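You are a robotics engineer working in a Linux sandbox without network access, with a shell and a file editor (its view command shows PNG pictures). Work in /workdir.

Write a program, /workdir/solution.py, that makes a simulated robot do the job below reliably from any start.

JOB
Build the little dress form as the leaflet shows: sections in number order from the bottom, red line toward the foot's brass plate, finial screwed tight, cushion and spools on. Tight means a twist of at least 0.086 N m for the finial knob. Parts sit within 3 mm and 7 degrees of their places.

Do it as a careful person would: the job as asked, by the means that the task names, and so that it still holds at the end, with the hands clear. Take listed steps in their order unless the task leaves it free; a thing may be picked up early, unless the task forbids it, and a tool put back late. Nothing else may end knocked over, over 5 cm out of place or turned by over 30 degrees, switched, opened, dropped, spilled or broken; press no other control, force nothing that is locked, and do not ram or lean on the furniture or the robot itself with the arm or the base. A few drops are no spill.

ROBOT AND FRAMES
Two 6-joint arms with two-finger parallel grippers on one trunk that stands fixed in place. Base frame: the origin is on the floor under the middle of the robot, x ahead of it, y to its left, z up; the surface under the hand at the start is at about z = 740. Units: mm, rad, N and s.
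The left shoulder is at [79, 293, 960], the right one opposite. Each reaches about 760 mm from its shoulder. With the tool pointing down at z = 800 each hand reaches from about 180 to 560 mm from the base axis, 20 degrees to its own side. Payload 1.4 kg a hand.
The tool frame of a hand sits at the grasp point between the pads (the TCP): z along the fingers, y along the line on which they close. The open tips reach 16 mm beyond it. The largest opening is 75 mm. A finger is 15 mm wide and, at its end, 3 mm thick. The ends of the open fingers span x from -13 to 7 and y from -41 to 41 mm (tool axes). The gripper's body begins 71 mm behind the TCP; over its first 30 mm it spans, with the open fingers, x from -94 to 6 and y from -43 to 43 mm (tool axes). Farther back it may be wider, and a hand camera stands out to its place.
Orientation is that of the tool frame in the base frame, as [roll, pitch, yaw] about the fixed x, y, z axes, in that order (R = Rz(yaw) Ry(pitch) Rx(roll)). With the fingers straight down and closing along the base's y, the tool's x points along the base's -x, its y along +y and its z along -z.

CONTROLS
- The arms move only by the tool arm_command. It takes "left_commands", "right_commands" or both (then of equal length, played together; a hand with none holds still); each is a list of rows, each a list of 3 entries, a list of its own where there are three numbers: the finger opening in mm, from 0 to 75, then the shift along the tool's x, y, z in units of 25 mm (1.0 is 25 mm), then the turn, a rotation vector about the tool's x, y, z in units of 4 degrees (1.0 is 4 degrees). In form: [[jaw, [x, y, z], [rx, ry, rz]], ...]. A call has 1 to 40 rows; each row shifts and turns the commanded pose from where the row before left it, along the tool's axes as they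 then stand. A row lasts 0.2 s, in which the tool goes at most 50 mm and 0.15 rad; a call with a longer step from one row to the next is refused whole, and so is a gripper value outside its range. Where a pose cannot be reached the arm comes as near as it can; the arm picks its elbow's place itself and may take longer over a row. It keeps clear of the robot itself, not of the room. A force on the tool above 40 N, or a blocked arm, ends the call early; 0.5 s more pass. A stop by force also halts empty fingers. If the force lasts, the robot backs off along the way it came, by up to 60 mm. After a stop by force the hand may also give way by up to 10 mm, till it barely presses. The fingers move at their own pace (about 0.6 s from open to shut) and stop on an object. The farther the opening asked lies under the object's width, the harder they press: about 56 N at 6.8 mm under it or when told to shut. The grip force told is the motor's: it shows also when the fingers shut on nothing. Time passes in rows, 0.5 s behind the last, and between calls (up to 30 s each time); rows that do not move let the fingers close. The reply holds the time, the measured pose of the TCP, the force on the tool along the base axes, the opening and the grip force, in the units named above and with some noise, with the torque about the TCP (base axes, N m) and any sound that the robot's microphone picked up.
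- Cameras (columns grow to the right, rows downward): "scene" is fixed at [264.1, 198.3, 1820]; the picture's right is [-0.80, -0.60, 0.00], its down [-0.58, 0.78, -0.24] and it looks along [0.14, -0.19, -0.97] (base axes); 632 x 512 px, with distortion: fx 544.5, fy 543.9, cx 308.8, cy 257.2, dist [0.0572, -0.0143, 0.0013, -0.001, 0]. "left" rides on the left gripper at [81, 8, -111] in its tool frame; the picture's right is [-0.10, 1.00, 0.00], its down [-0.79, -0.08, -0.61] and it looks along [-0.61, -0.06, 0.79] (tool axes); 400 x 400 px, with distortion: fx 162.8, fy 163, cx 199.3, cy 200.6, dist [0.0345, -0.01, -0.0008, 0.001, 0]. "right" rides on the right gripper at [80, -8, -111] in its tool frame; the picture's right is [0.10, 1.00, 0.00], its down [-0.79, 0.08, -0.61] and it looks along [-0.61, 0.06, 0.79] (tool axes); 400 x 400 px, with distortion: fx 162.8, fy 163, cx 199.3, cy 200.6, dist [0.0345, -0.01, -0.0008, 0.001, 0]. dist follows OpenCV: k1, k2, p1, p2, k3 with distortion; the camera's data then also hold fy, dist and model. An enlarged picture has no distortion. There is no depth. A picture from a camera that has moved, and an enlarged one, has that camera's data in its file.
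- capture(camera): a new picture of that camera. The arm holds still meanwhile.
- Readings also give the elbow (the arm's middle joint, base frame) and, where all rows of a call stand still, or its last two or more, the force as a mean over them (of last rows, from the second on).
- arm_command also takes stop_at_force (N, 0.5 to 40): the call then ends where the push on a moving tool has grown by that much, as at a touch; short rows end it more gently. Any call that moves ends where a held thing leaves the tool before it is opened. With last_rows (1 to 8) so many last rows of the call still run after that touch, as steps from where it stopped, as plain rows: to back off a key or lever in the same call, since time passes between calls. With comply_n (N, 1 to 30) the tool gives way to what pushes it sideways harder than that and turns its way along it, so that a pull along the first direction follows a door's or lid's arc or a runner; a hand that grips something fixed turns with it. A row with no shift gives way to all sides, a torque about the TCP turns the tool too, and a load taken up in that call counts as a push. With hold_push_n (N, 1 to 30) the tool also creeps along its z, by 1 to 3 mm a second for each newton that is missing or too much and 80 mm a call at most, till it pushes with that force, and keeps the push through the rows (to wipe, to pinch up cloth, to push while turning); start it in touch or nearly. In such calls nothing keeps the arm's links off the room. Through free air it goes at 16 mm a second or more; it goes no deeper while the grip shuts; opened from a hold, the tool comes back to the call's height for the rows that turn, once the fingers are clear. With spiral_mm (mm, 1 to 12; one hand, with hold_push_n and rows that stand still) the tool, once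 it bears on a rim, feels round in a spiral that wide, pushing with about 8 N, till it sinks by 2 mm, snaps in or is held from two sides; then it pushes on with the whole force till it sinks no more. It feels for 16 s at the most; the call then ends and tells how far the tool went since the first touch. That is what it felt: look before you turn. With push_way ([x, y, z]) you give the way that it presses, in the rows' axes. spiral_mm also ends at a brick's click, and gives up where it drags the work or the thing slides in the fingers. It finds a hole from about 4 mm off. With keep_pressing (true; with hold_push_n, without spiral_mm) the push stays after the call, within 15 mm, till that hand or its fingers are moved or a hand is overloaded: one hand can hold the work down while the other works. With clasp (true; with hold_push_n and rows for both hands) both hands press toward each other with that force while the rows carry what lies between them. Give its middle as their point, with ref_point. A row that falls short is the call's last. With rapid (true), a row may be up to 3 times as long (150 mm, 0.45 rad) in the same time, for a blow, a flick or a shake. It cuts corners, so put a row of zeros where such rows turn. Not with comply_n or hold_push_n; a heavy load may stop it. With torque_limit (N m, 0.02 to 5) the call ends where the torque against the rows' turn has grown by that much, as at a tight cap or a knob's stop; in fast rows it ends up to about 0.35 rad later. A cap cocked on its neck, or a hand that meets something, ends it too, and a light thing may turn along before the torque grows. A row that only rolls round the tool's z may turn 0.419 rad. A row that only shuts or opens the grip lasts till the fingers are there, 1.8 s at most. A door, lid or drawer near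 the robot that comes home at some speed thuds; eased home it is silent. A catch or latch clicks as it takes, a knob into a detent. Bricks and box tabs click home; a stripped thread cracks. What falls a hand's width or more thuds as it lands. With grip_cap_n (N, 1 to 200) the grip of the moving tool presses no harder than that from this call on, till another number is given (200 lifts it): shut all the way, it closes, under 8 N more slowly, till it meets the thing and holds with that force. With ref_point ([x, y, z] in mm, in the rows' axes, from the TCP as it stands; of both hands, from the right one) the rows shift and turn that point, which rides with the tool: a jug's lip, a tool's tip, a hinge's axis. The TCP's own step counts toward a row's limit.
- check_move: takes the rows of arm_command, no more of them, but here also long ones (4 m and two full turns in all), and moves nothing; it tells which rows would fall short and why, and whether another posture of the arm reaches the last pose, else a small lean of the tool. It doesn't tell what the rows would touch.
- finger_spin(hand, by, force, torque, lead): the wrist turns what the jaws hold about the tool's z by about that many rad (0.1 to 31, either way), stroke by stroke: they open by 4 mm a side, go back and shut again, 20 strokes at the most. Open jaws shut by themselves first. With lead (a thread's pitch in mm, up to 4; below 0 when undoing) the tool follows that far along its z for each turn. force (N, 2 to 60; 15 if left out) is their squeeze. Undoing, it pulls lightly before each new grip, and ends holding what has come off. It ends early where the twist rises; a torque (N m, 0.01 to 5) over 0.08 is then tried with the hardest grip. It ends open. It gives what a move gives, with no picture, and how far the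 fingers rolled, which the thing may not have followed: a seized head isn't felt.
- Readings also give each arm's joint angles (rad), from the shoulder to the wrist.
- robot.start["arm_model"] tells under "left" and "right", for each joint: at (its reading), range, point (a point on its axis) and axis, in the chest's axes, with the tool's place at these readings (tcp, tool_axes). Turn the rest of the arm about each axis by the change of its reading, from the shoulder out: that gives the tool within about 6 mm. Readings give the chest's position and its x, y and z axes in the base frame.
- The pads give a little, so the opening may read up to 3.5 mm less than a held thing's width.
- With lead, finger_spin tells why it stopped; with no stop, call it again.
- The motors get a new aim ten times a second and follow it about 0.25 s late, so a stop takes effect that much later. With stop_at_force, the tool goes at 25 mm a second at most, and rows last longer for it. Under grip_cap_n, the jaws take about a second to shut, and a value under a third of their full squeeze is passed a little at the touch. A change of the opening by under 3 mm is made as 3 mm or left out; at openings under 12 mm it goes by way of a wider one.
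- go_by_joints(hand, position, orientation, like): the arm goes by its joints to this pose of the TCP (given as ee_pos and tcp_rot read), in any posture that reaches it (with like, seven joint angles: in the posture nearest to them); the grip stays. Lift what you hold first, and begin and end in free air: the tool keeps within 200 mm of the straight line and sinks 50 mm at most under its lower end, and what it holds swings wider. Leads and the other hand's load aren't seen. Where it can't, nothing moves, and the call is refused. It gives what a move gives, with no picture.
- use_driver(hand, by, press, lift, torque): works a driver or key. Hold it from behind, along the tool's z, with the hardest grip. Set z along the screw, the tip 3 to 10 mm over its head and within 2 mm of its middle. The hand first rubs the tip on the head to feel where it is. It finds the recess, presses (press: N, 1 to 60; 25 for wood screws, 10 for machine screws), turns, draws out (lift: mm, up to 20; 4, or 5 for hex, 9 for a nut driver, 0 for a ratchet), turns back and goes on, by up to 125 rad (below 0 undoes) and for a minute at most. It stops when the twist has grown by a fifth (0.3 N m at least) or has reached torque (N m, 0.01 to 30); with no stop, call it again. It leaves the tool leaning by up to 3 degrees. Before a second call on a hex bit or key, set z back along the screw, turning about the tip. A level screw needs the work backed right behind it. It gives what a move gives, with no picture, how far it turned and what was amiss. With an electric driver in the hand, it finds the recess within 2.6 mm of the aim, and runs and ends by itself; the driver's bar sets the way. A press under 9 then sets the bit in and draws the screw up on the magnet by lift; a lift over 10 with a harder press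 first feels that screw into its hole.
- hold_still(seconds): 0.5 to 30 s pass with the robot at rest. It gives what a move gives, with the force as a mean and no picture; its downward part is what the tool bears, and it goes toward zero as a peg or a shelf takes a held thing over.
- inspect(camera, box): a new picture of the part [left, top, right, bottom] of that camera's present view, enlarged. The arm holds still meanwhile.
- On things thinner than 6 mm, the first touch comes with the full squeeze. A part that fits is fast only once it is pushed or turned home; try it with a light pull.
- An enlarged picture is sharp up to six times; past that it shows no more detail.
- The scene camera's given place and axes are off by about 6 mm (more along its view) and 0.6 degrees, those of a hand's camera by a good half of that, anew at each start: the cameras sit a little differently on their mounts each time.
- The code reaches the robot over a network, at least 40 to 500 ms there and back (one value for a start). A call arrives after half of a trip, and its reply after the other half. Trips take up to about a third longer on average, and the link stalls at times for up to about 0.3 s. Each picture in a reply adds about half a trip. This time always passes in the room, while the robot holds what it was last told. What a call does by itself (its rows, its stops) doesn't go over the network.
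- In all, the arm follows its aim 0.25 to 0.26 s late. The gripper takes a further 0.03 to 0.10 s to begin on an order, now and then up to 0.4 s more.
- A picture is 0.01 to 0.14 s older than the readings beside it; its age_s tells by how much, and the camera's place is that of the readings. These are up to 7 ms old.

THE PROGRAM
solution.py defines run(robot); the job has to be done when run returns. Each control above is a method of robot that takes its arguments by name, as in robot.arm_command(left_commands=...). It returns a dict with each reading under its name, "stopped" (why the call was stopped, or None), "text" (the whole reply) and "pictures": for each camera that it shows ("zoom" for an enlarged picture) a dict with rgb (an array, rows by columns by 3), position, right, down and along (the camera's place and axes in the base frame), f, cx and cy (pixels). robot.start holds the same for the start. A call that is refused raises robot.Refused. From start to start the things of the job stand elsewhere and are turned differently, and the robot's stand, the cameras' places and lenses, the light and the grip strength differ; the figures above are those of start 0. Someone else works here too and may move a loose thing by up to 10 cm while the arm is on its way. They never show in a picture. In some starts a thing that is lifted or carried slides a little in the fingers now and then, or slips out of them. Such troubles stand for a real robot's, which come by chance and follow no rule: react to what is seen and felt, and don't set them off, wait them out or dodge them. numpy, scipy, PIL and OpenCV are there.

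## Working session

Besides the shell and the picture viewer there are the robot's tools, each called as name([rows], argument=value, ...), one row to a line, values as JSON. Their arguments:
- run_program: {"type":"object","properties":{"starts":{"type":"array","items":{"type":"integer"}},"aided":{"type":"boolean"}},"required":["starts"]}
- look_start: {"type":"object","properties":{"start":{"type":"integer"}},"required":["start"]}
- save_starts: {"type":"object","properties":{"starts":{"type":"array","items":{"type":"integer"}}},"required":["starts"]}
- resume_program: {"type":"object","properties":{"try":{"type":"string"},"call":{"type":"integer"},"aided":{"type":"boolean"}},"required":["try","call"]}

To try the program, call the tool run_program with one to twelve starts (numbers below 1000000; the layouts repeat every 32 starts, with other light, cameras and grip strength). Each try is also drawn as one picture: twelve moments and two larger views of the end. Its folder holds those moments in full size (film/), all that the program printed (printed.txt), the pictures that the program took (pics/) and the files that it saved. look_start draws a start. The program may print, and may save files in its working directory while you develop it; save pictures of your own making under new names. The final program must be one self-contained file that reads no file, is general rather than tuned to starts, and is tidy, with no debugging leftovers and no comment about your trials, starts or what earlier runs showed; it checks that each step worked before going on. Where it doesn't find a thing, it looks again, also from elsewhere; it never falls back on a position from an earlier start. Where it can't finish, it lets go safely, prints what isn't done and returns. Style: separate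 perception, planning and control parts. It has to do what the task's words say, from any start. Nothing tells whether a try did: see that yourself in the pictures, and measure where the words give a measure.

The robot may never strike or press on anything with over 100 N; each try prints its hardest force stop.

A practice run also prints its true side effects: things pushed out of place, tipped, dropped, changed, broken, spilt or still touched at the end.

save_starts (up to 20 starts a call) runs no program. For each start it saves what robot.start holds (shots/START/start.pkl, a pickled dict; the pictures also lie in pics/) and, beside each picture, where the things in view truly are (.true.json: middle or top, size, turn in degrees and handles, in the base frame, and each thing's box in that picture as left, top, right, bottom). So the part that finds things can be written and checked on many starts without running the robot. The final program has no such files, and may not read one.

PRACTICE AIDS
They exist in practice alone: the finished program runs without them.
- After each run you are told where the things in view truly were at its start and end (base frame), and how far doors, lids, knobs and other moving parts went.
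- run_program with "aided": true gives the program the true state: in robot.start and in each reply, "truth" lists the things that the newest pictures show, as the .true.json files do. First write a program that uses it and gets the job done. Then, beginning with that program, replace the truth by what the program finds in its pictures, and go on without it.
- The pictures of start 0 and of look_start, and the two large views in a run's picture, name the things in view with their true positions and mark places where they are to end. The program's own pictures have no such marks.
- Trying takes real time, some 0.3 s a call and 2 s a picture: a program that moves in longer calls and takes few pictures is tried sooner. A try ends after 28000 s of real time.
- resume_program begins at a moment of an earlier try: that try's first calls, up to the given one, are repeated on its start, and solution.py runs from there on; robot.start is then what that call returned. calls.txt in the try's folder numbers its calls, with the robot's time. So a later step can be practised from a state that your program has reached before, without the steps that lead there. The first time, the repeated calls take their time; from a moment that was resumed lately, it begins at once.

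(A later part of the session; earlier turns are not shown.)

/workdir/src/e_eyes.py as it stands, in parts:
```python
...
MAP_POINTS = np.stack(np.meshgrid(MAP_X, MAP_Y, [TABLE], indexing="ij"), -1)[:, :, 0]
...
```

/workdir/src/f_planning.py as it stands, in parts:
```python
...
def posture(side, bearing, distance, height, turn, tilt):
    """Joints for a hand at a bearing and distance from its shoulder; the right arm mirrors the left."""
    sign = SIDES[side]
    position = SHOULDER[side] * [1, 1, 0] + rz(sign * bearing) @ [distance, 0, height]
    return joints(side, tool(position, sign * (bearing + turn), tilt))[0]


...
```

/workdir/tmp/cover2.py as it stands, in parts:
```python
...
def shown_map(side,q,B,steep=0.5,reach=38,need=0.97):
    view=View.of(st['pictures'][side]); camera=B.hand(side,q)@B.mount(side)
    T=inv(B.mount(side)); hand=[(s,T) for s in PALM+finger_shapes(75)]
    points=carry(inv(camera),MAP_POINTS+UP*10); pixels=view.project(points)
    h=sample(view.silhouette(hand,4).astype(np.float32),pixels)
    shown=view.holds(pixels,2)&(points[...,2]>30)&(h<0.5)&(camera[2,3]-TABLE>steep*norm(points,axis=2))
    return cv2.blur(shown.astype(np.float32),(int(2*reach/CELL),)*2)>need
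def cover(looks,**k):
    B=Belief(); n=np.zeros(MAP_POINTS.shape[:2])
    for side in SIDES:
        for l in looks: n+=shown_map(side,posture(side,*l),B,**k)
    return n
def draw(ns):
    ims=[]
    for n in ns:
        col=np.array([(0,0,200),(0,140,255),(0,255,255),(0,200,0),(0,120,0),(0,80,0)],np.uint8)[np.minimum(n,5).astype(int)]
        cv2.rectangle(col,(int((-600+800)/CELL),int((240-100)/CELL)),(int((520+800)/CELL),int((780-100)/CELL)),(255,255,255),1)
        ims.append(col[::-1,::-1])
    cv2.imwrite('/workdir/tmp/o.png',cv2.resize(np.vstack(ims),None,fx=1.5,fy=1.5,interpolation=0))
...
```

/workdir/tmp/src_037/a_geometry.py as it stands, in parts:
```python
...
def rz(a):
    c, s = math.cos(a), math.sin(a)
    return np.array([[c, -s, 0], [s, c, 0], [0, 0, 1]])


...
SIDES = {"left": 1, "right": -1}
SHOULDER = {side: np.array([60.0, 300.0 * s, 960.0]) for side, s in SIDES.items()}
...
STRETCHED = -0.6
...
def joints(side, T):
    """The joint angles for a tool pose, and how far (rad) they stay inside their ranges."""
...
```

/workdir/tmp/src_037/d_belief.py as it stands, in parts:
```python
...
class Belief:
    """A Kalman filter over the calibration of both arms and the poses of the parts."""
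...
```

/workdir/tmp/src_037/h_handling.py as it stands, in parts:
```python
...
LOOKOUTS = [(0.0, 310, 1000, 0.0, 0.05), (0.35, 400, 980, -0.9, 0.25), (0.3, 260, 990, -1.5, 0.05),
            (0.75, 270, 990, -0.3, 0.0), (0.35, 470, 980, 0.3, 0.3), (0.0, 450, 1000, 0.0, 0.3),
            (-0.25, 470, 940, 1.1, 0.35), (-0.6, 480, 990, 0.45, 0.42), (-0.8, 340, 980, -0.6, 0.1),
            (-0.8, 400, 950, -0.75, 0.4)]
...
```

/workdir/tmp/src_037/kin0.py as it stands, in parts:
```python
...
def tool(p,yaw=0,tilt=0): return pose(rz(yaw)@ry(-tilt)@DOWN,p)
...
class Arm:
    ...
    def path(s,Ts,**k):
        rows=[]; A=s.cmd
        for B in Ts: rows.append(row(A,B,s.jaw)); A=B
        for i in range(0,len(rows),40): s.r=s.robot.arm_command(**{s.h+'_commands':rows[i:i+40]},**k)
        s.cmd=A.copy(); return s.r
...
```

View /workdir/tmp/o.png

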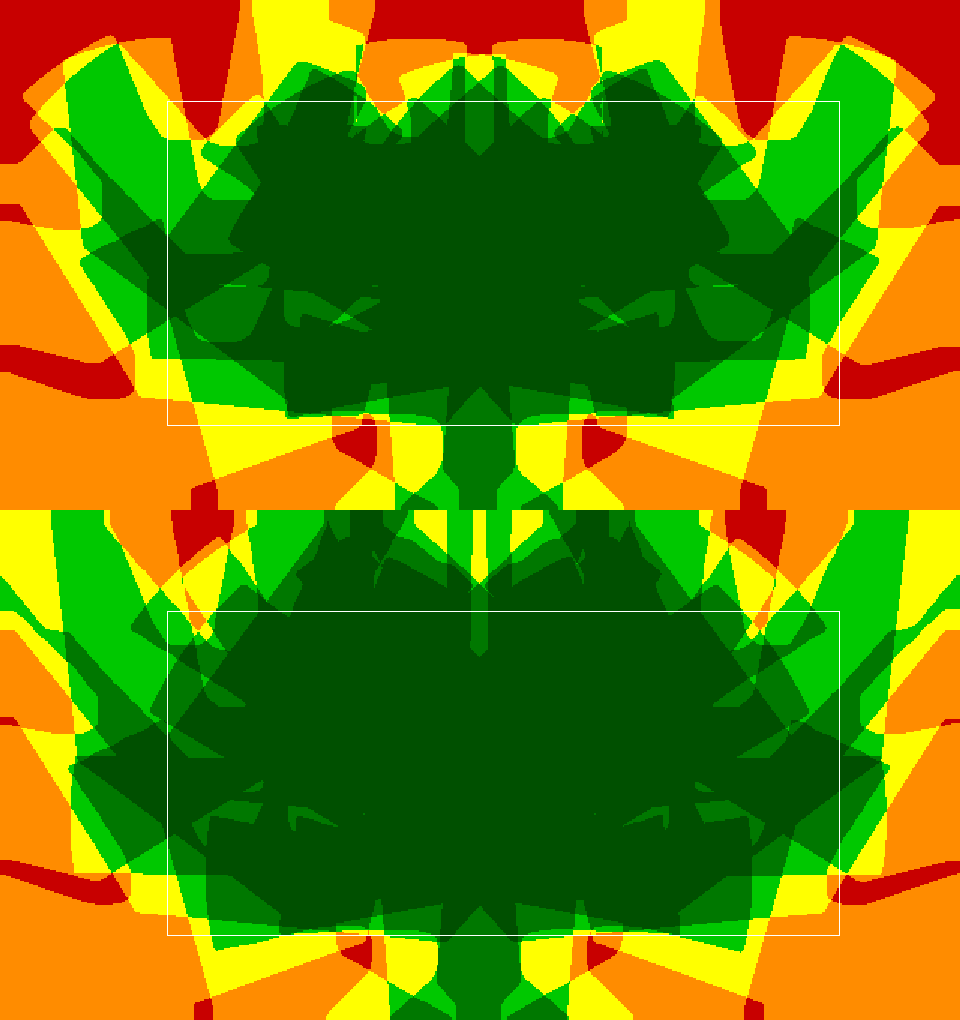

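```bash
cd /workdir; cat > tmp/cover3.py <<'EOF'
import sys; sys.path.insert(0,'/workdir/tmp')
from cover2 import *
B=Belief(); K=dict(steep=0.47,reach=30)
X,Y=MAP_POINTS[...,0],MAP_POINTS[...,1]
R=(X>235)&(X<810)&(Y>-640)&(Y<560)&(np.hypot(X-60,abs(Y)-300)<790)
n=cover(LOOKOUTS,**K); rng=np.random.default_rng(0); C=[]
for _ in range(1500):
    l=(round(rng.uniform(-0.9,0.9),2),int(rng.uniform(25,58))*10,int(rng.uniform(97,104))*10,round(rng.uniform(-1.5,1.5),1),round(rng.uniform(0,0.8),2))
    T=tool(SHOULDER['left']*[1,1,0]+rz(l[0])@[l[1],0,l[2]],l[0]+l[3],l[4]); q,m=joints('left',T)
    if m<0.15 or q[2]<STRETCHED+0.05 or T[0,3]>590 or T[1,3]>520 or T[1,3]<-40: continue
    C.append((l,sum(shown_map(s,posture(s,*l),B,**K)*1 for s in SIDES)))
print(len(C)); ns=[n.copy()]
for k in range(3):
    sc=[(0.35**(n+c)[R]).mean() for l,c in C]; o=np.argsort(sc)
    print([(C[i][0],round(sc[i],4)) for i in o[:4]]); n=n+C[o[0]][1]; print(np.bincount(np.minimum(n[R],5).astype(int))/R.sum()); ns.append(n.copy())
draw([ns[0],ns[2]])
EOF
python3 tmp/cover3.py
```

```text
665
[((0.01, 270, 1030, 0.5, 0.27), np.float64(0.0136)), ((-0.34, 330, 1030, 1.1, 0.41), np.float64(0.0144)), ((0.07, 290, 1020, 0.5, 0.36), np.float64(0.0148)), ((0.55, 300, 1030, 0.5, 0.28), np.float64(0.0149))]
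[2.37816479e-04 1.02261086e-02 3.04130689e-02 6.55275867e-02
 1.41967291e-01 7.51628128e-01]
[((0.82, 260, 1020, -0.8, 0.27), np.float64(0.0067)), ((0.01, 270, 1030, 0.5, 0.27), np.float64(0.0069)), ((0.14, 390, 980, 1.0, 0.52), np.float64(0.007)), ((0.13, 320, 1030, 1.0, 0.66), np.float64(0.007))]
[0.         0.00325626 0.00987853 0.04266976 0.09132153 0.85287392]
[((0.13, 320, 1030, 1.0, 0.66), np.float64(0.0035)), ((0.14, 390, 980, 1.0, 0.52), np.float64(0.0035)), ((0.23, 320, 1000, 0.8, 0.57), np.float64(0.0036)), ((0.01, 270, 1030, 0.5, 0.27), np.float64(0.0036))]
[0.00000000e+00 4.20752232e-04 5.14049466e-03 1.50556125e-02
 6.67715498e-02 9.12611591e-01]
```

View /workdir/tmp/o.png

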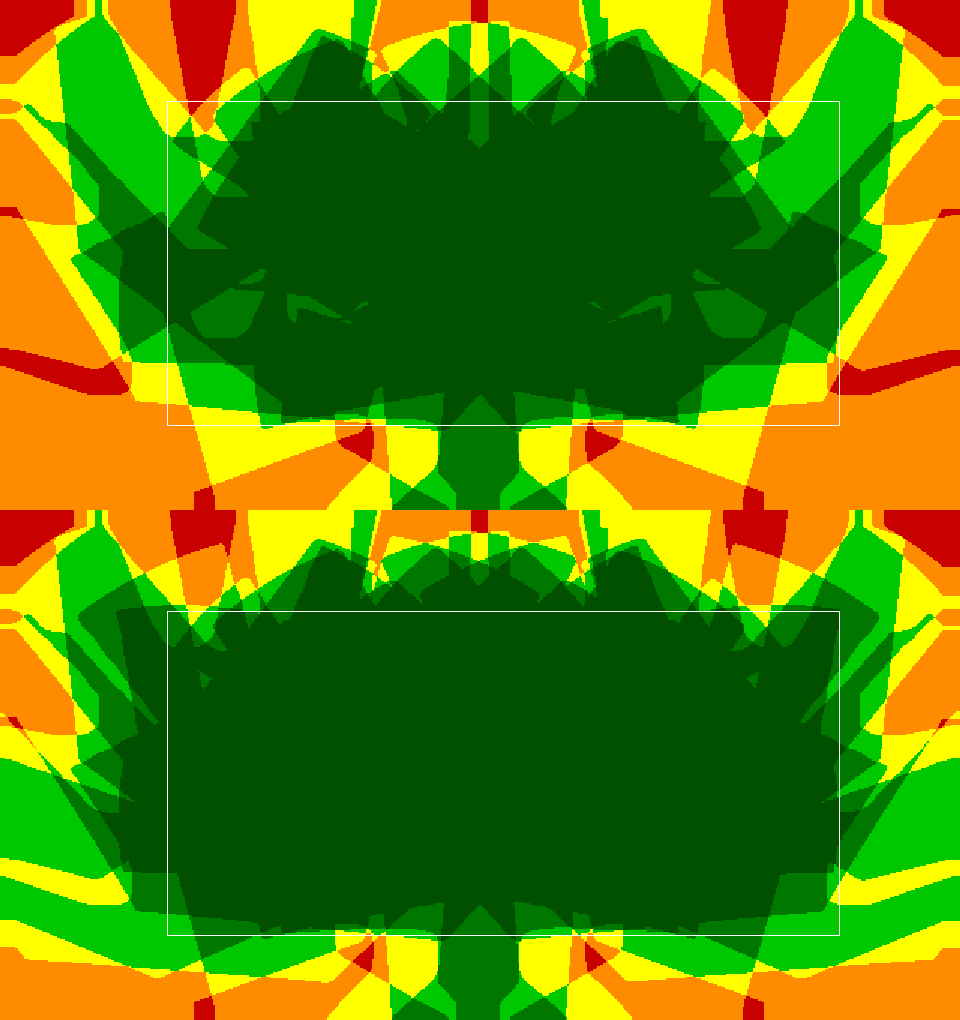

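```bash
cd /workdir && ls src tmp | head -120 && wc -l src/*.py
```

```text
src:
a_geometry.py
b_shapes.py
c_vision.py
d_belief.py
e_eyes.py
f_planning.py
g_control.py
h_handling.py
i_building.py
j_job.py
kin0.py
models0.py
vis0.py
z_dev.py

tmp:
a.png
armfit.py
armfit2.py
b.png
build.py
bundle.py
collect1.py
colstats.py
compl.py
cover.py
cover2.py
cover3.py
ctx.py
d1.py
digits.pkl
drift.py
e1.py
e2.py
e3.py
e30.py
e32.py
e32b.py
e33.py
e33b.py
e34.py
e35.py
e36.py
e37.py
e38.py
e39.py
e40.py
e41.py
e42.py
e43.py
e44.py
ed.py
f.png
f_before33.py
finger.npy
fingerfit.py
fingerfit2.py
h_job_old.py
init_views.py
lagplot.py
lagplot2.py
lags.pkl
lagstats.py
last.py
layouts.py
lint.py
m0.png
m1.png
m2.png
main_all.py
main_drop.py
main_exp.py
main_fin.py
main_fin2.py
main_ins.py
main_probe.py
main_roll.py
main_sl.py
main_steps.py
main_stress.py
main_survey.py
main_swing.py
main_until.py
map.py
mkck.py
mont.py
o.png
o2.png
orbit.py
ov.py
params.json
params_a.json
plotf.py
rect.py
replay.py
replay_aims.py
resume.txt
resume_35.txt
resume_65.txt
sagfit.py
sh.py
showfit.py
showmap.py
showstr.py
src_014
src_021
src_024
src_025
src_027
src_029
src_037
stats.py
strokes.py
t1.py
t10.py
t2.py
t3.py
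t4.py
t40.py
   166 src/a_geometry.py
   265 src/b_shapes.py
   250 src/c_vision.py
   167 src/d_belief.py
   341 src/e_eyes.py
   423 src/f_planning.py
   193 src/g_control.py
   256 src/h_handling.py
   252 src/i_building.py
   141 src/j_job.py
    71 src/kin0.py
    64 src/models0.py
   112 src/vis0.py
   123 src/z_dev.py
  2824 total
```

```bash
cd /workdir && cat src/h_handling.py
```

```text
from g_control import *

# ======================================================================================================
# Skills: getting about, taking parts and putting them down
# ======================================================================================================

# Lookouts of the left arm, mirrored for the right: bearing and distance from the shoulder, height, turn, tilt.
LOOKOUTS = [(0.0, 310, 1000, 0.0, 0.05), (0.35, 400, 980, -0.9, 0.25), (0.3, 260, 990, -1.5, 0.05),
            (0.75, 270, 990, -0.3, 0.0), (0.35, 470, 980, 0.3, 0.3), (0.0, 450, 1000, 0.0, 0.3),
            (-0.25, 470, 940, 1.1, 0.35), (-0.6, 480, 990, 0.45, 0.42), (-0.8, 340, 980, -0.6, 0.1),
            (-0.8, 400, 950, -0.75, 0.4)]
PARKED = (0.6, 230, 1000, 0.0, 0.2)
# How far a part may shift and turn in the fingers.
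IN_HAND = np.array([1.2, 0.7, 1.2, 0.03, 0.04, 0.02])
# The same for a part on the form, between two looks.
ON_FORM = np.array([0.7, 0.7, 0.3, 0.006, 0.006, 0.01])
# Grips: one that leaves the cushion round, one that doesn't roll a part with slanting sides, and the hardest.
SOFT_SQUEEZE, SQUEEZE, FULL_GRIP = 6.0, 16.0, 200.0
FOOT_WEIGHT = 11.5


class Handling:
    """Works with one arm at a time, while the other is parked."""

    def __init__(self, robot):
        self.belief = Belief()
        self.arms = {side: Arm(robot, self.belief, side) for side in SIDES}
        self.eyes = {side: Eye(robot, self.belief, arm) for side, arm in self.arms.items()}
        self.planner, self.busy, self.built = None, None, []

    def load(self, side):
        return next((name for name, holder in self.belief.holder.items() if holder == side), None)

    def bulk(self, side):
        """The opening of a hand, and its load with the pose in it."""
        arm, name = self.arms[side], self.load(side)
        return max(arm.gap, arm.jaw), name and (name, self.belief.poses[name])

    def clearance(self, side, q):
        return self.planner.room().clearance(side, q, *self.bulk(side))

    def route(self, side, q):
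        return self.planner.room().route(side, self.arms[side].q, q, *self.bulk(side))

    def travel(self, side, q):
        """Takes an arm through the room to a posture, after parking the other."""
        if self.busy not in (None, side):
            self.park()
        self.busy, route = side, self.route(side, q)
        if route is None:
            raise Setback("there is no free way")
        self.arms[side].follow(route, 140 if self.load(side) else 200)

    def park(self):
        if self.busy:
            self.travel(self.busy, posture(self.busy, *PARKED))
            self.busy = None

    def hover(self, side, T, *heights):
        """Travels to the first of some heights above a tool pose that is in reach."""
        for height in heights:
            q, margin = self.belief.readings_for(side, shift(0, 0, height) @ T)
            if margin > 0.03:
                return self.travel(side, q)
        raise Setback("a pose is out of reach")

    def rise(self, side, height):
        """Lifts a hand straight up as far as it reaches, or else up and back."""
        now = self.belief.hand(side)
        for way, share in itertools.product((UP, 0.6 * (UP - now[:3, 2])), (1, 0.7, 0.45)):
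            T = shift(*way * share * height) @ now
            if self.belief.readings_for(side, T)[1] > 0.02:
                return self.arms[side].glide(T)

    def survey(self):
        """Goes round all lookouts, high above the table: finds the parts, charts the rest, calibrates the arms."""
        for side, arm in self.arms.items():
            arm.jump(posture(side, *PARKED))
        for side, arm in self.arms.items():
            for number, lookout in enumerate(LOOKOUTS):
                arm.follow([posture(side, *lookout)])
                if number < 2:
                    self.eyes[side].check_fingers()
                self.eyes[side].sweep()
            arm.follow([posture(side, *PARKED)])
        self.planner = Planner(self.belief, *chart_table(self.eyes.values(), self.belief))

    def look_round(self, side, *fixed):
        """Checks the loose parts in sight. What was built goes along when the foot is moved."""
        self.eyes[side].sweep([*fixed, *self.built[1:]])
        for name in self.built[1:]:
            if "foot" not in self.belief.poses:
                self.belief.forget(name)
            elif name not in self.belief.poses:
                self.belief.put_on(name, "foot", self.belief.where("foot") @ PLACES[name][0], ON_FORM * 2)

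    def search(self):
        """Goes round the lookouts till no part is missing."""
        for eye in self.eyes.values():
            eye.tried.clear()
        for side in sorted(SIDES, key=lambda side: side != self.busy):
            postures, self.arms[side].jaw = [posture(side, *lookout) for lookout in LOOKOUTS], WIDEST
            while postures:
                q = postures.pop(np.argmin([norm(q - self.arms[side].q) for q in postures]))
                if self.clearance(side, q) > 20 and self.route(side, q):
                    self.travel(side, q)
                    self.look_round(side)
                    if len(self.belief.poses) == len(SHAPES):
                        return
        raise Setback("can't find: " + ", ".join(name for name in ORDER if name not in self.belief.poses))

    def approach(self, move):
        """Brings the open hand over a part and makes sure of it and of its neighbours."""
        name, side = move.name, move.side
        self.arms[side].jaw = move.grasp.opening
        self.hover(side, self.belief.where(name) @ move.grasp.hand, HOVER + 15, HOVER, 25)
        if not self.eyes[side].confirm(name, IN_HAND if self.belief.on_foot(name) else on_table(1.5, 0.04)):
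            self.belief.forget(name)
            raise Setback(f"the {name} isn't where it was")
        self.look_round(side, name)

    def grip(self, move):
        """Brings the fingers round a part, by sight, and closes them."""
        name, side, grasp = move.name, move.side, move.grasp
        arm, eye, belief = self.arms[side], self.eyes[side], self.belief
        T = belief.where(name) @ grasp.hand
        if self.planner.room(name).reaches(side, T, grasp.opening, HOVER) < 1.5:
            raise Setback(f"there is no room to take the {name}")
        arm.settle(shift(0, 0, 22) @ T, 2.0, 4.0, 2)
        arm.glide(T)
        if not eye.confirm(name, on_table(0.7, 0.015)):
            raise Setback(f"the {name} isn't between the fingers")
        T = belief.where(name) @ grasp.hand
        note("at", arm.miss(T))
        for correct in (arm.glide, arm.glide, arm.ease, arm.glide):
            if norm(arm.miss(T) / [2.5, 2.5, 1.6]) > 1:
                correct(T)
                note("again", correct.__name__, arm.miss(T))
        held = inv(T) @ shift(*arm.miss(T)) @ belief.where(name)
        held[1, 3] = inv(grasp.hand)[1, 3]
        arm.shut(SOFT_SQUEEZE if name == "cushion" else SQUEEZE if grasp.width > 24 else FULL_GRIP)
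        note("gripped", name, "gap", arm.gap, "width", grasp.width, "force", arm.force, "moved", arm.miss(T))
        least, most = (3, grasp.opening - 3) if belief.fallen(name) else (0.85 * grasp.width - 2, 1.05 * grasp.width + 2.5)
        if not least < arm.gap < most:
            raise Setback(f"the fingers didn't close on the {name}")
        belief.put(name, held, IN_HAND, side)

    def pick(self, move):
        name, side = move.name, move.side
        self.grip(move)
        if name == "foot":
            self.arms[side].hoist(shift(0, 0, 27) @ self.belief.hand(side), FOOT_WEIGHT)
        else:
            self.rise(side, 22 + self.belief.on_foot(name) * PLACES[name][1])
        self.check_load(side)
        note("lifted", name, "gap", self.arms[side].gap, "force", self.arms[side].force, "moved", twist(move.grasp.hand @ self.belief.poses[name]) * [1, 1, 1, 57, 57, 57])

    def slide(self, move):
        """Draws a part that lies too far out over the felt: the foot half lifted, the cushion under a fingertip."""
        name, side, grasp = move.name, move.side, move.grasp
        arm, T = self.arms[side], self.belief.where(name) @ grasp.hand
        if grasp.width:
            self.grip(move)
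        else:
            arm.settle(shift(0, 0, 14) @ T, 2.0, 3.0)
            arm.glide(T, 25)
            self.belief.put(name, inv(grasp.hand), IN_HAND, side)
        arm.weight = FOOT_WEIGHT / 2 if grasp.width else -2.5
        arm.glide(T, 25)
        arm.glide(move.target @ grasp.hand, 35)
        note("slid", arm.miss(move.target @ grasp.hand), arm.force)
        self.release(side)

    def check_load(self, side):
        name = self.load(side)
        if self.arms[side].gap < 1.5 or not self.eyes[side].confirm(name, IN_HAND):
            raise Setback(f"the {name} isn't in the hand as it should be")

    def hand_for(self, name, target):
        """The tool pose that gives a held part a pose; a round part keeps its present turn."""
        if name in ROUND:
            target = target @ pose(rz(heading(inv(target) @ self.belief.where(name))))
        return target @ inv(self.belief.poses[name])

    def let_go(self, side):
        arm = self.arms[side]
        if arm.weight:
            arm.relax()
        if arm.gap > 1.5:
            arm.open(arm.gap + 14)

    def set_down(self, side, target):
        arm, belief, name = self.arms[side], self.belief, self.load(side)
        self.hover(side, target @ inv(belief.poses[name]), 25, 15)
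        self.look_round(side)
        self.check_load(side)
        T = self.hand_for(name, target)
        if self.planner.room().reaches(side, T, arm.gap + 12, 15) < 1.5:
            raise Setback(f"there is no room to put the {name} down")
        arm.settle(shift(0, 0, 12) @ T, 4.0, 2.5, 3)
        for depth in (1.5, 3.5, 6.0):
            arm.glide(shift(0, 0, -depth) @ T, 30)
            if arm.miss(T)[2] > -1.0:
                break
        note("down", arm.miss(T), arm.force)
        self.release(side)

    def release(self, side):
        """Leaves a held part on the table, and sees how it has come to rest."""
        belief, name = self.belief, self.load(side)
        now = belief.where(name)
        self.let_go(side)
        belief.put(name, standing(*now[:2, 3], heading(now)), on_table(1, 0.02))
        self.rise(side, HOVER)
        if lean(now) > 0.15 or not self.eyes[side].confirm(name, on_table(2, 0.04)):
            belief.forget(name)
            self.look_round(side)

    def lose(self, name):
        self.belief.forget(name)

    def recover(self):
        """After a setback: gets the working hand clear and empty, and looks afresh."""
        side = self.busy
        if side is None:
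            return
        arm, name = self.arms[side], self.load(side)
        arm.pause()
        if name and arm.gap < 1.5:
            note("DROPPED", name)
            self.lose(name)
            name = None
        if name is None and arm.jaw == 0:
            self.let_go(side)
        if self.clearance(side, arm.q) < 40:
            self.rise(side, HOVER)
        self.look_round(side)
        if name is None:
            return
        self.eyes[side].confirm(name, IN_HAND * 2)
        target = self.planner.spot_for_load(name, side, arm.gap)
        if target is None:
            return self.unload(side)
        self.set_down(side, target)

    def unload(self, side):
        """The last resort: lowers a load straight down till it all but touches something, and lets go."""
        now = self.belief.hand(side)
        poses = [shift(0, 0, -depth) @ now for depth in range(0, 400, 2)]
        free = list(itertools.takewhile(lambda T: self.belief.readings_for(side, T)[1] > 0.01
                                        and self.clearance(side, self.belief.readings_for(side, T)[0]) > 1, poses))
        if free:
            self.arms[side].glide(free[-1], 40)
        self.let_go(side)
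        self.belief.forget(self.load(side))
        self.rise(side, HOVER)
```

```bash
cd /workdir && cat src/e_eyes.py
```

```text
from d_belief import *

# ======================================================================================================
# Perception: looking through a wrist camera
# ======================================================================================================

CELL = 2.5
MAP_X, MAP_Y = np.arange(100, 950, CELL), np.arange(-800, 800, CELL)
MAP_POINTS = np.stack(np.meshgrid(MAP_X, MAP_Y, [TABLE], indexing="ij"), -1)[:, :, 0]

# How unsure the first guess at a part is that may lie in any attitude.
TUMBLED = np.array([10.0, 10.0, 10.0, 0.2, 0.2, 0.2])


def note(*words):
    pass


def cells_of(points):
    """The map's rows and columns under points."""
    cells = np.round((points[..., :2] - [MAP_X[0], MAP_Y[0]]) / CELL).astype(int)
    return tuple(np.moveaxis(np.clip(cells, 0, [len(MAP_X) - 1, len(MAP_Y) - 1]), -1, 0))


def around(spot, reach):
    return spot + np.pad(disc(reach, 4), ((0, 0), (0, 1)))


def relief(belief):
    """A map of how high the table and the known parts on it are, without the upper form."""
    heights = np.full(MAP_POINTS.shape[:2], TABLE)
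    for name in set(belief.poses) - set(belief.holder):
        points = carry(belief.where(name), SHAPES[name].skin)
        points = points[points[:, 2] < TABLE + 60]
        np.maximum.at(heights, cells_of(points), points[:, 2])
    return ndimage.grey_closing(heights, 5)


def hovering(shape, poses, ground):
    """How far a shape, at one or many poses, is above a relief."""
    points = shape.patches @ np.swapaxes(poses[..., :3, :3], -1, -2) + poses[..., None, :3, 3]
    return (points[..., 2] - ground[cells_of(points)]).min(-1)


class Eye:
    """Takes the pictures of one wrist camera and turns them into beliefs."""

    def __init__(self, robot, belief, arm):
        self.robot, self.belief, self.arm, self.side = robot, belief, arm, arm.side
        self.wide = View.of(robot.start["pictures"][self.side])
        self.felts, self.tried, self.records = [], [], []

    def develop(self, picture):
        self.arm.read_camera(pose(np.array([picture["right"], picture["down"], picture["along"]]).T,
                                  picture["position"]))
        return View.of(picture)

    def glance(self):
        self.arm.steady()
        self.wide = self.develop(self.robot.capture(camera=self.side)["pictures"][self.side])
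        return self.wide

    def pixels(self, points):
        """Where points of the room show in the whole picture."""
        return self.wide.project(carry(inv(self.belief.camera(self.side)), points))

    def zoom(self, points, border):
        """An enlarged picture of the points with a border (mm) round them."""
        self.arm.steady()
        pixels = np.clip(self.pixels(points), 0, 400)
        distance = norm(np.mean(points, 0) - self.belief.camera(self.side)[:3, 3])
        middle = (pixels.min(0) + pixels.max(0)) / 2
        half = np.clip(np.ptp(pixels, axis=0).max() / 2 + border * self.wide.focal[0] / distance, 34, 199)
        u, v = np.clip(middle, half, 400 - half)
        box = [int(u - half), int(v - half), int(u + half), int(v + half)]
        return self.develop(self.robot.inspect(camera=self.side, box=box)["pictures"]["zoom"])

    def hand_solids(self, gap=None):
        T = inv(self.belief.mount(self.side))
        return [(shape, T) for shape in PALM + finger_shapes(round(self.arm.gap if gap is None else gap))]

    def part_solids(self, *left_out):
        T = inv(self.belief.camera(self.side))
        return [(SHAPES[name], T @ self.belief.where(name)) for name in self.belief.poses if name not in left_out]

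    @property
    def felt(self):
        return np.median(self.felts, 0)

    def learn_felt(self, view):
        """The felt's colour is the commonest one in the middle of the table."""
        points = MAP_POINTS[(abs(MAP_POINTS[..., 0] - 430) < 180) & (abs(MAP_POINTS[..., 1]) < 480)][::7]
        pixels = self.pixels(points)
        u, v = pixels[view.holds(pixels) & (pixels[:, 1] < 175)].astype(int).T
        if len(u) > 300:
            self.felts.append(np.median(colour_features(view.image[v, u]), 0))

    def check_fingers(self):
        """Finds the open fingers in the picture, which tells how the camera sits on the hand."""
        view = self.zoom(carry(self.belief.hand(self.side), OPEN_FINGERS.vertices[OPEN_FINGERS.vertices[:, 2] > -25]), 3)
        seen, slopes = self.belief.expect(self.side, None)
        doubt, palm = self.belief.doubt(slopes), [(shape, seen) for shape in PALM]
        slack = float(np.clip(3 * math.sqrt(doubt[0, 0]), 2, 7))
        sighting = Sighting(view, OPEN_FINGERS, seen, doubt, palm, False, slack)
        ok = sighting.quality > 0.45 and self.belief.absorb(self.side, None, sighting)
        note("fingers", self.side, sighting, ok)
        return ok

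    def before_felt(self, name):
        """Whether the camera has the felt close behind a part."""
        middle = carry(self.belief.where(name), SHAPES[name].middle)
        ray = middle - self.belief.camera(self.side)[:3, 3]
        return (middle[2] - TABLE) * norm(ray) < -130 * ray[2] and not self.belief.on_foot(name)

    def measure(self, view, name, least=0.5, moved=np.zeros(6)):
        """Refines the pose of a part, which may have moved by a spread; tells whether it showed within that."""
        before = self.belief.covariance.copy()
        self.belief.loosen(name, moved)
        shape, (seen, slopes) = SHAPES[name], self.belief.expect(self.side, name)
        on_felt = self.before_felt(name)
        least *= 0.7 if name == "foot" or lean(self.belief.where(name)) > 1 else 1.0
        doubt, starts = self.belief.doubt(slopes), [seen]
        turn = (name not in ROUND) * math.sqrt(doubt[5, 5])
        spread = math.sqrt(np.trace(doubt[:3, :3]) + (np.trace(doubt[3:5, 3:5]) + turn ** 2) * shape.radius ** 2)
        if spread > (4 if on_felt else 8):
            starts.append(Colouring(view, self.felt, self.hand_solids()).climb(shape, seen, 2 * doubt)[0])
        if turn > 0.05 and not on_felt:
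            starts += [seen @ pose(rz(sign * 1.5 * turn)) for sign in (1, -1)]
        others, slack = self.hand_solids() + self.part_solids(name), min(1.5 + 1.5 * spread, 6)
        sighting = max((Sighting(view, shape, seen, doubt, others, on_felt, slack, start) for start in starts),
                       key=lambda sighting: sighting.quality)
        ok = sighting.quality > least and sighting.support > 10 and self.belief.absorb(self.side, name, sighting)
        note("measure", name, sighting, ok, spread)
        if not ok:
            self.belief.covariance = before
        return ok

    def in_sight(self, name):
        """The share of a part that the whole picture shows past the hand."""
        points = carry(self.belief.expect(self.side, name)[0], SHAPES[name].patches[::4])
        shown = self.wide.holds(self.wide.project(points), 3) & (points[:, 2] > 30)
        rays = points / np.maximum(points[:, 2:], 1)
        return np.mean(shown & (cast(rays, self.hand_solids())[0] > points[:, 2]))

    def table_masks(self, view, camera, height, hand, parts, fringe=0):
        """Which map cells, lifted to a height, show in a picture, which show felt, and which a known part.

        Things count as wider by a fringe of pixels.
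        """
        points = carry(inv(camera), MAP_POINTS + UP * height)
        pixels = view.project(points)
        bare = felt_share(colour_features(cv2.GaussianBlur(view.image, (0, 0), 0.7)) - self.felt)
        layers = [view.silhouette(hand, 4 + fringe), ndimage.minimum_filter(bare, 2 * fringe + 1),
                  view.silhouette(parts, 2 + fringe)]
        layers = sample(np.dstack(layers).astype(np.float32), pixels)
        steep = camera[2, 3] - TABLE > 0.5 * norm(points, axis=2)
        shown = view.holds(pixels, 2) & (points[..., 2] > 30) & (layers[..., 0] < 0.5) & steep
        return shown, shown & (layers[..., 1] > 0.5), shown & (layers[..., 2] > 0.5)

    def strangers(self, view):
        """Places and half widths of things on the felt that no known part explains, nearest first."""
        camera = self.belief.camera(self.side)
        shown, bare, known = self.table_masks(view, camera, 10, self.hand_solids(), self.part_solids())
        depth = cv2.distanceTransform((shown & ~bare & ~known).astype(np.uint8), cv2.DIST_L2, 5) * CELL
        depth = cv2.GaussianBlur(depth, (0, 0), 1.5)

        def share(mask, reach):
            return cv2.blur(mask.astype(np.float32), (int(2 * reach / CELL),) * 2)

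        peaks = (depth == ndimage.maximum_filter(depth, 15)) & (depth > 6.5) & (depth < 80)
        peaks &= (share(shown, 38) > 0.97) & (share(bare | known, 110) > 0.35 * share(shown, 110))
        peaks &= (abs(MAP_POINTS[..., 0] - 510) < 320) & (abs(MAP_POINTS[..., 1]) < 660)
        found = zip(MAP_POINTS[peaks] + UP * 10, depth[peaks])
        return sorted(found, key=lambda item: norm(item[0] - camera[:3, 3]))

    def candidates(self, colouring, spot):
        """For each kind of part, the best rated place in which it stands over a spot, with its turns there."""
        camera, rated = self.belief.camera(self.side), []
        for name, shape in SHAPES.items():
            ray = spot - camera[:3, 3]
            base = spot + ray / ray[2] * (TABLE + shape.centre[2] - spot[2])
            plain = name in ROUND or name == "pole"
            yaws = [0.0] if plain else np.arange(6) * math.pi / 6
            steps = np.linspace(-0.28, 0.28, 9) * shape.size
            poses = np.array([standing(base[0], base[1], yaw) for yaw in yaws]).repeat(81, 0)
            poses[:, :2, 3] += np.tile(list(itertools.product(steps, steps)), (len(yaws), 1))
            poses = inv(camera) @ poses
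            start = poses[colouring.rate(shape, poses).argmax()]
            doubt = np.diag([0.04 * shape.size] * 2 + [0, 0, 0, 0.2 * (not plain)]) ** 2
            seen, rating = colouring.climb(shape, start, doubt, 60, 3)
            turns = [0, 0.52, 1.05] if name == "pole" else [0] if plain else [0, math.pi]
            rated.append((rating, name, [camera @ seen @ pose(rz(turn)) for turn in turns]))
        return sorted(rated, key=lambda item: -item[0])

    def tumbles(self, colouring, name, spot, reach):
        """For each way in which a dropped part may lie or lean, its best rated pose on whatever is round a spot."""
        shape, random, camera = SHAPES[name], np.random.default_rng(0), self.belief.camera(self.side)
        ground, count, rated = relief(self.belief), int(300 + 100 * (reach / shape.size) ** 2), []
        for rest, yaw in itertools.product([np.eye(3)] + FALLS[name], np.arange(6) * math.tau / 6):
            leans = random.normal(size=(count, 3)) * random.choice([0.02, 0.3], (count, 1)) * [1, 1, 0]
            yaws = np.outer(yaw + random.uniform(-0.55, 0.55, count), UP)
            poses = np.tile(np.eye(4), (count, 1, 1))
            poses[:, :3, :3] = (Rotation.from_rotvec(leans) * Rotation.from_rotvec(yaws)).as_matrix() @ rest
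            poses[:, :3, 3] = spot + random.normal(size=(count, 3)) * reach / 2 - poses[:, :3, :3] @ shape.centre
            poses[:, 2, 3] -= hovering(shape, poses, ground)
            poses = inv(camera) @ poses
            start = poses[colouring.rate(shape, poses).argmax()]
            lever = adjoint(shift(*shape.centre)) * ([0.05 * shape.size] * 3 + [0.2] * 3)
            seen, rating = colouring.climb(shape, start, lever @ lever.T, 120, 5)
            rated.append((rating, name, [camera @ seen]))
        return sorted(rated, key=lambda item: -item[0])

    def best_fit(self, view, rated, spread):
        """Of the well rated poses of parts, the name and the sighting of the one whose edges fit best."""
        others, fits = self.hand_solids() + self.part_solids(), [(0.0, None, None)]
        for rating, name, poses in rated:
            if rating <= max(0.55 * rated[0][0], 0):
                break
            for T in poses:
                trial = copy.deepcopy(self.belief)
                trial.put(name, T, spread)
                seen, slopes = trial.expect(self.side, name)
                on_felt = carry(T, SHAPES[name].middle)[2] < TABLE + 60
                sighting = Sighting(view, SHAPES[name], seen, trial.doubt(slopes), others, on_felt, 5.0)
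                fits.append((sighting.quality + 0.2 * sighting.marked, name, sighting))
        note("identify", [(*fit, 0) for fit in sorted(fits[1:], key=lambda fit: -fit[0])])
        return max(fits, key=lambda fit: fit[0])

    def identify(self, spot, half_width, wanted):
        """Looks closely at a spot, and takes a wanted part that is there into the belief; tells whether it did."""
        reach = 105 if half_width > 36 else 66 if half_width > 16 else 55
        view = self.zoom(around(spot, reach), 0)
        colouring = Colouring(view, self.felt, self.hand_solids() + self.part_solids())
        note("spot", spot, half_width)
        fit, name, sighting = self.best_fit(view, self.candidates(colouring, spot)[:5], on_table(20, 0.3))
        if name not in wanted or sighting.quality < (0.5 if name in ("cushion", "foot") else 0.6):
            fit = 0.0
        if fit < 0.85 and any(self.hunt(view, lost, spot, reach / 2, fit + 0.05) for lost in wanted & self.belief.lost):
            return True
        return fit > 0 and self.adopt(name, sighting)

    def hunt(self, view, name, spot, reach, least=0.0):
        """Seeks a lost part in any attitude round a spot; tells whether it is now in the belief."""
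        colouring = Colouring(view, self.felt, self.hand_solids() + self.part_solids("foot"))
        fit, _, sighting = self.best_fit(view, self.tumbles(colouring, name, spot, reach)[:10], TUMBLED)
        if fit <= max(least, 0.55):
            return False
        suited, area = colouring.cover(SHAPES[name], sighting.pose[None])
        afloat = hovering(SHAPES[name], self.belief.camera(self.side) @ sighting.pose, relief(self.belief))
        note("hunt", name, fit, sighting, float(suited[0] / area[0]), float(afloat))
        return suited > 0.3 * area and abs(afloat) < 15 and self.adopt(name, sighting, lean_allowed=True)

    def adopt(self, name, sighting, lean_allowed=False):
        """Takes a newly seen part into the belief: on the table, unless it is clearly above that."""
        camera, shape = self.belief.camera(self.side), SHAPES[name]
        T = camera @ sighting.pose
        level = lean(T) < 0.1 or not lean_allowed
        rest = shape.resting(rz(heading(T)) if level else T[:3, :3])
        ray = T[:3, 3] - camera[:3, 3]
        rest[:3, 3] = camera[:3, 3] + ray * (TABLE + rest[2, 3] - camera[2, 3]) / ray[2]
        if lean_allowed and T[2, 3] > rest[2, 3] + 8:
            self.belief.put(name, T, TUMBLED)
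        else:
            self.belief.put(name, rest, on_table(30, 0.3) + FALLEN * (not level))
        if not self.belief.absorb(self.side, name, sighting):
            self.belief.forget(name)
        return name in self.belief.poses

    def confirm(self, name, spread):
        """Looks for a part where it is believed to be, and then farther and farther round there."""
        view = self.zoom(carry(self.belief.where(name), SHAPES[name].vertices), 16)
        return any(self.measure(view, name, least, spread * scale)
                   for scale, least in ((1, 0.5), (3, 0.55), (7, 0.6)))

    def vacated(self, view, name):
        """The share of a part's believed place that shows bare felt."""
        points = carry(self.belief.expect(self.side, name)[0], SHAPES[name].patches)
        colours = sample(view.image, view.project(points)[None])
        return felt_share(colour_features(colours) - self.felt).mean()

    def sweep(self, fixed=()):
        """Takes a whole picture, checks the parts in it that aren't fixed, and names the things that are new."""
        view = self.glance()
        self.learn_felt(view)
        self.records.append((view, self.arm.q, self.belief.pushed[self.side], self.arm.gap))
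        for name in sorted(self.belief.poses, key=lambda name: -SHAPES[name].size):
            if name in fixed or name in self.belief.holder or self.in_sight(name) < (0.6 if name == "foot" else 0.9):
                continue
            if not self.measure(view, name) and self.vacated(view, name) > 0.25:
                if not self.confirm(name, on_table(2.5, 0.07)):
                    note("GONE", name)
                    self.belief.forget(name)
        seen_here = []
        while wanted := set(SHAPES) - set(self.belief.poses) - set(fixed):
            spots = [(spot, width) for spot, width in self.strangers(view)
                     if all(norm(spot - other) > 25 for other in seen_here)
                     and sum(norm(spot - other) < 30 for other in self.tried) < 2]
            if not spots:
                break
            seen_here.append(spots[0][0])
            if not self.identify(*spots[0], wanted):
                self.tried.append(spots[0][0])
        if "foot" in self.belief.poses and self.in_sight("foot") > 0.7:
            spot = self.belief.where("foot")[:3, 3] + UP * 20
            for name in self.belief.lost - set(fixed):
                self.hunt(self.zoom(around(spot, 115), 0), name, spot, 85)


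def chart_table(eyes, belief):
    """From the whole pictures so far: the mask of the table top, and points on all things that aren't parts."""
    levels = [4, 14, 26, 42, 62, 90, 130, 180, 250]
    clear = np.zeros((len(levels), *MAP_POINTS.shape[:2]), bool)
    foreign = np.zeros(MAP_POINTS.shape[:2], bool)
    watched = foreign.copy()
    for eye in eyes:
        for view, q, pushed, gap in eye.records:
            camera, hand = belief.hand(eye.side, q, pushed) @ belief.mount(eye.side), eye.hand_solids(gap)
            parts = [(SHAPES[name], inv(camera) @ T) for name, T in belief.poses.items()]
            for level, height in enumerate(levels[:-1]):
                shown, bare, known = eye.table_masks(view, camera, height, hand, parts, 3)
                clear[level] |= bare
                if level == 0:
                    foreign |= shown & ~bare & ~known
                    watched |= shown
    clear[-1] = True
    labels = ndimage.label(ndimage.binary_opening(clear[0], iterations=2))[0]
    felt = labels == np.bincount(labels[labels > 0]).argmax()
    top = cv2.fillConvexPoly(np.zeros(felt.shape, np.uint8), cv2.convexHull(cv2.findNonZero(felt.astype(np.uint8))), 1) > 0
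    taken = np.zeros(felt.shape, np.uint8)
    for name, T in belief.poses.items():
        cells = np.column_stack(cells_of(carry(T, SHAPES[name].vertices))[::-1])
        cv2.fillConvexPoly(taken, cv2.convexHull(cells.astype(np.int32)), 1)
    blocked = (foreign | ~watched) & ~clear[0] & ~ndimage.binary_dilation(taken, iterations=6)
    blocked = ndimage.binary_opening(blocked & (ndimage.binary_erosion(top, iterations=4) | (MAP_POINTS[..., 0] > 480)))
    heights = np.array(levels)[clear.argmax(0)] * blocked
    points = []
    for height in range(4, 250, 8):
        solid = heights > height
        rim = solid & ~(ndimage.binary_erosion(solid, border_value=1) & (heights > height + 8))
        points.append(MAP_POINTS[rim][::2 if height < 60 else 5] + UP * height)
    return top & ~blocked, np.vstack(points)
```

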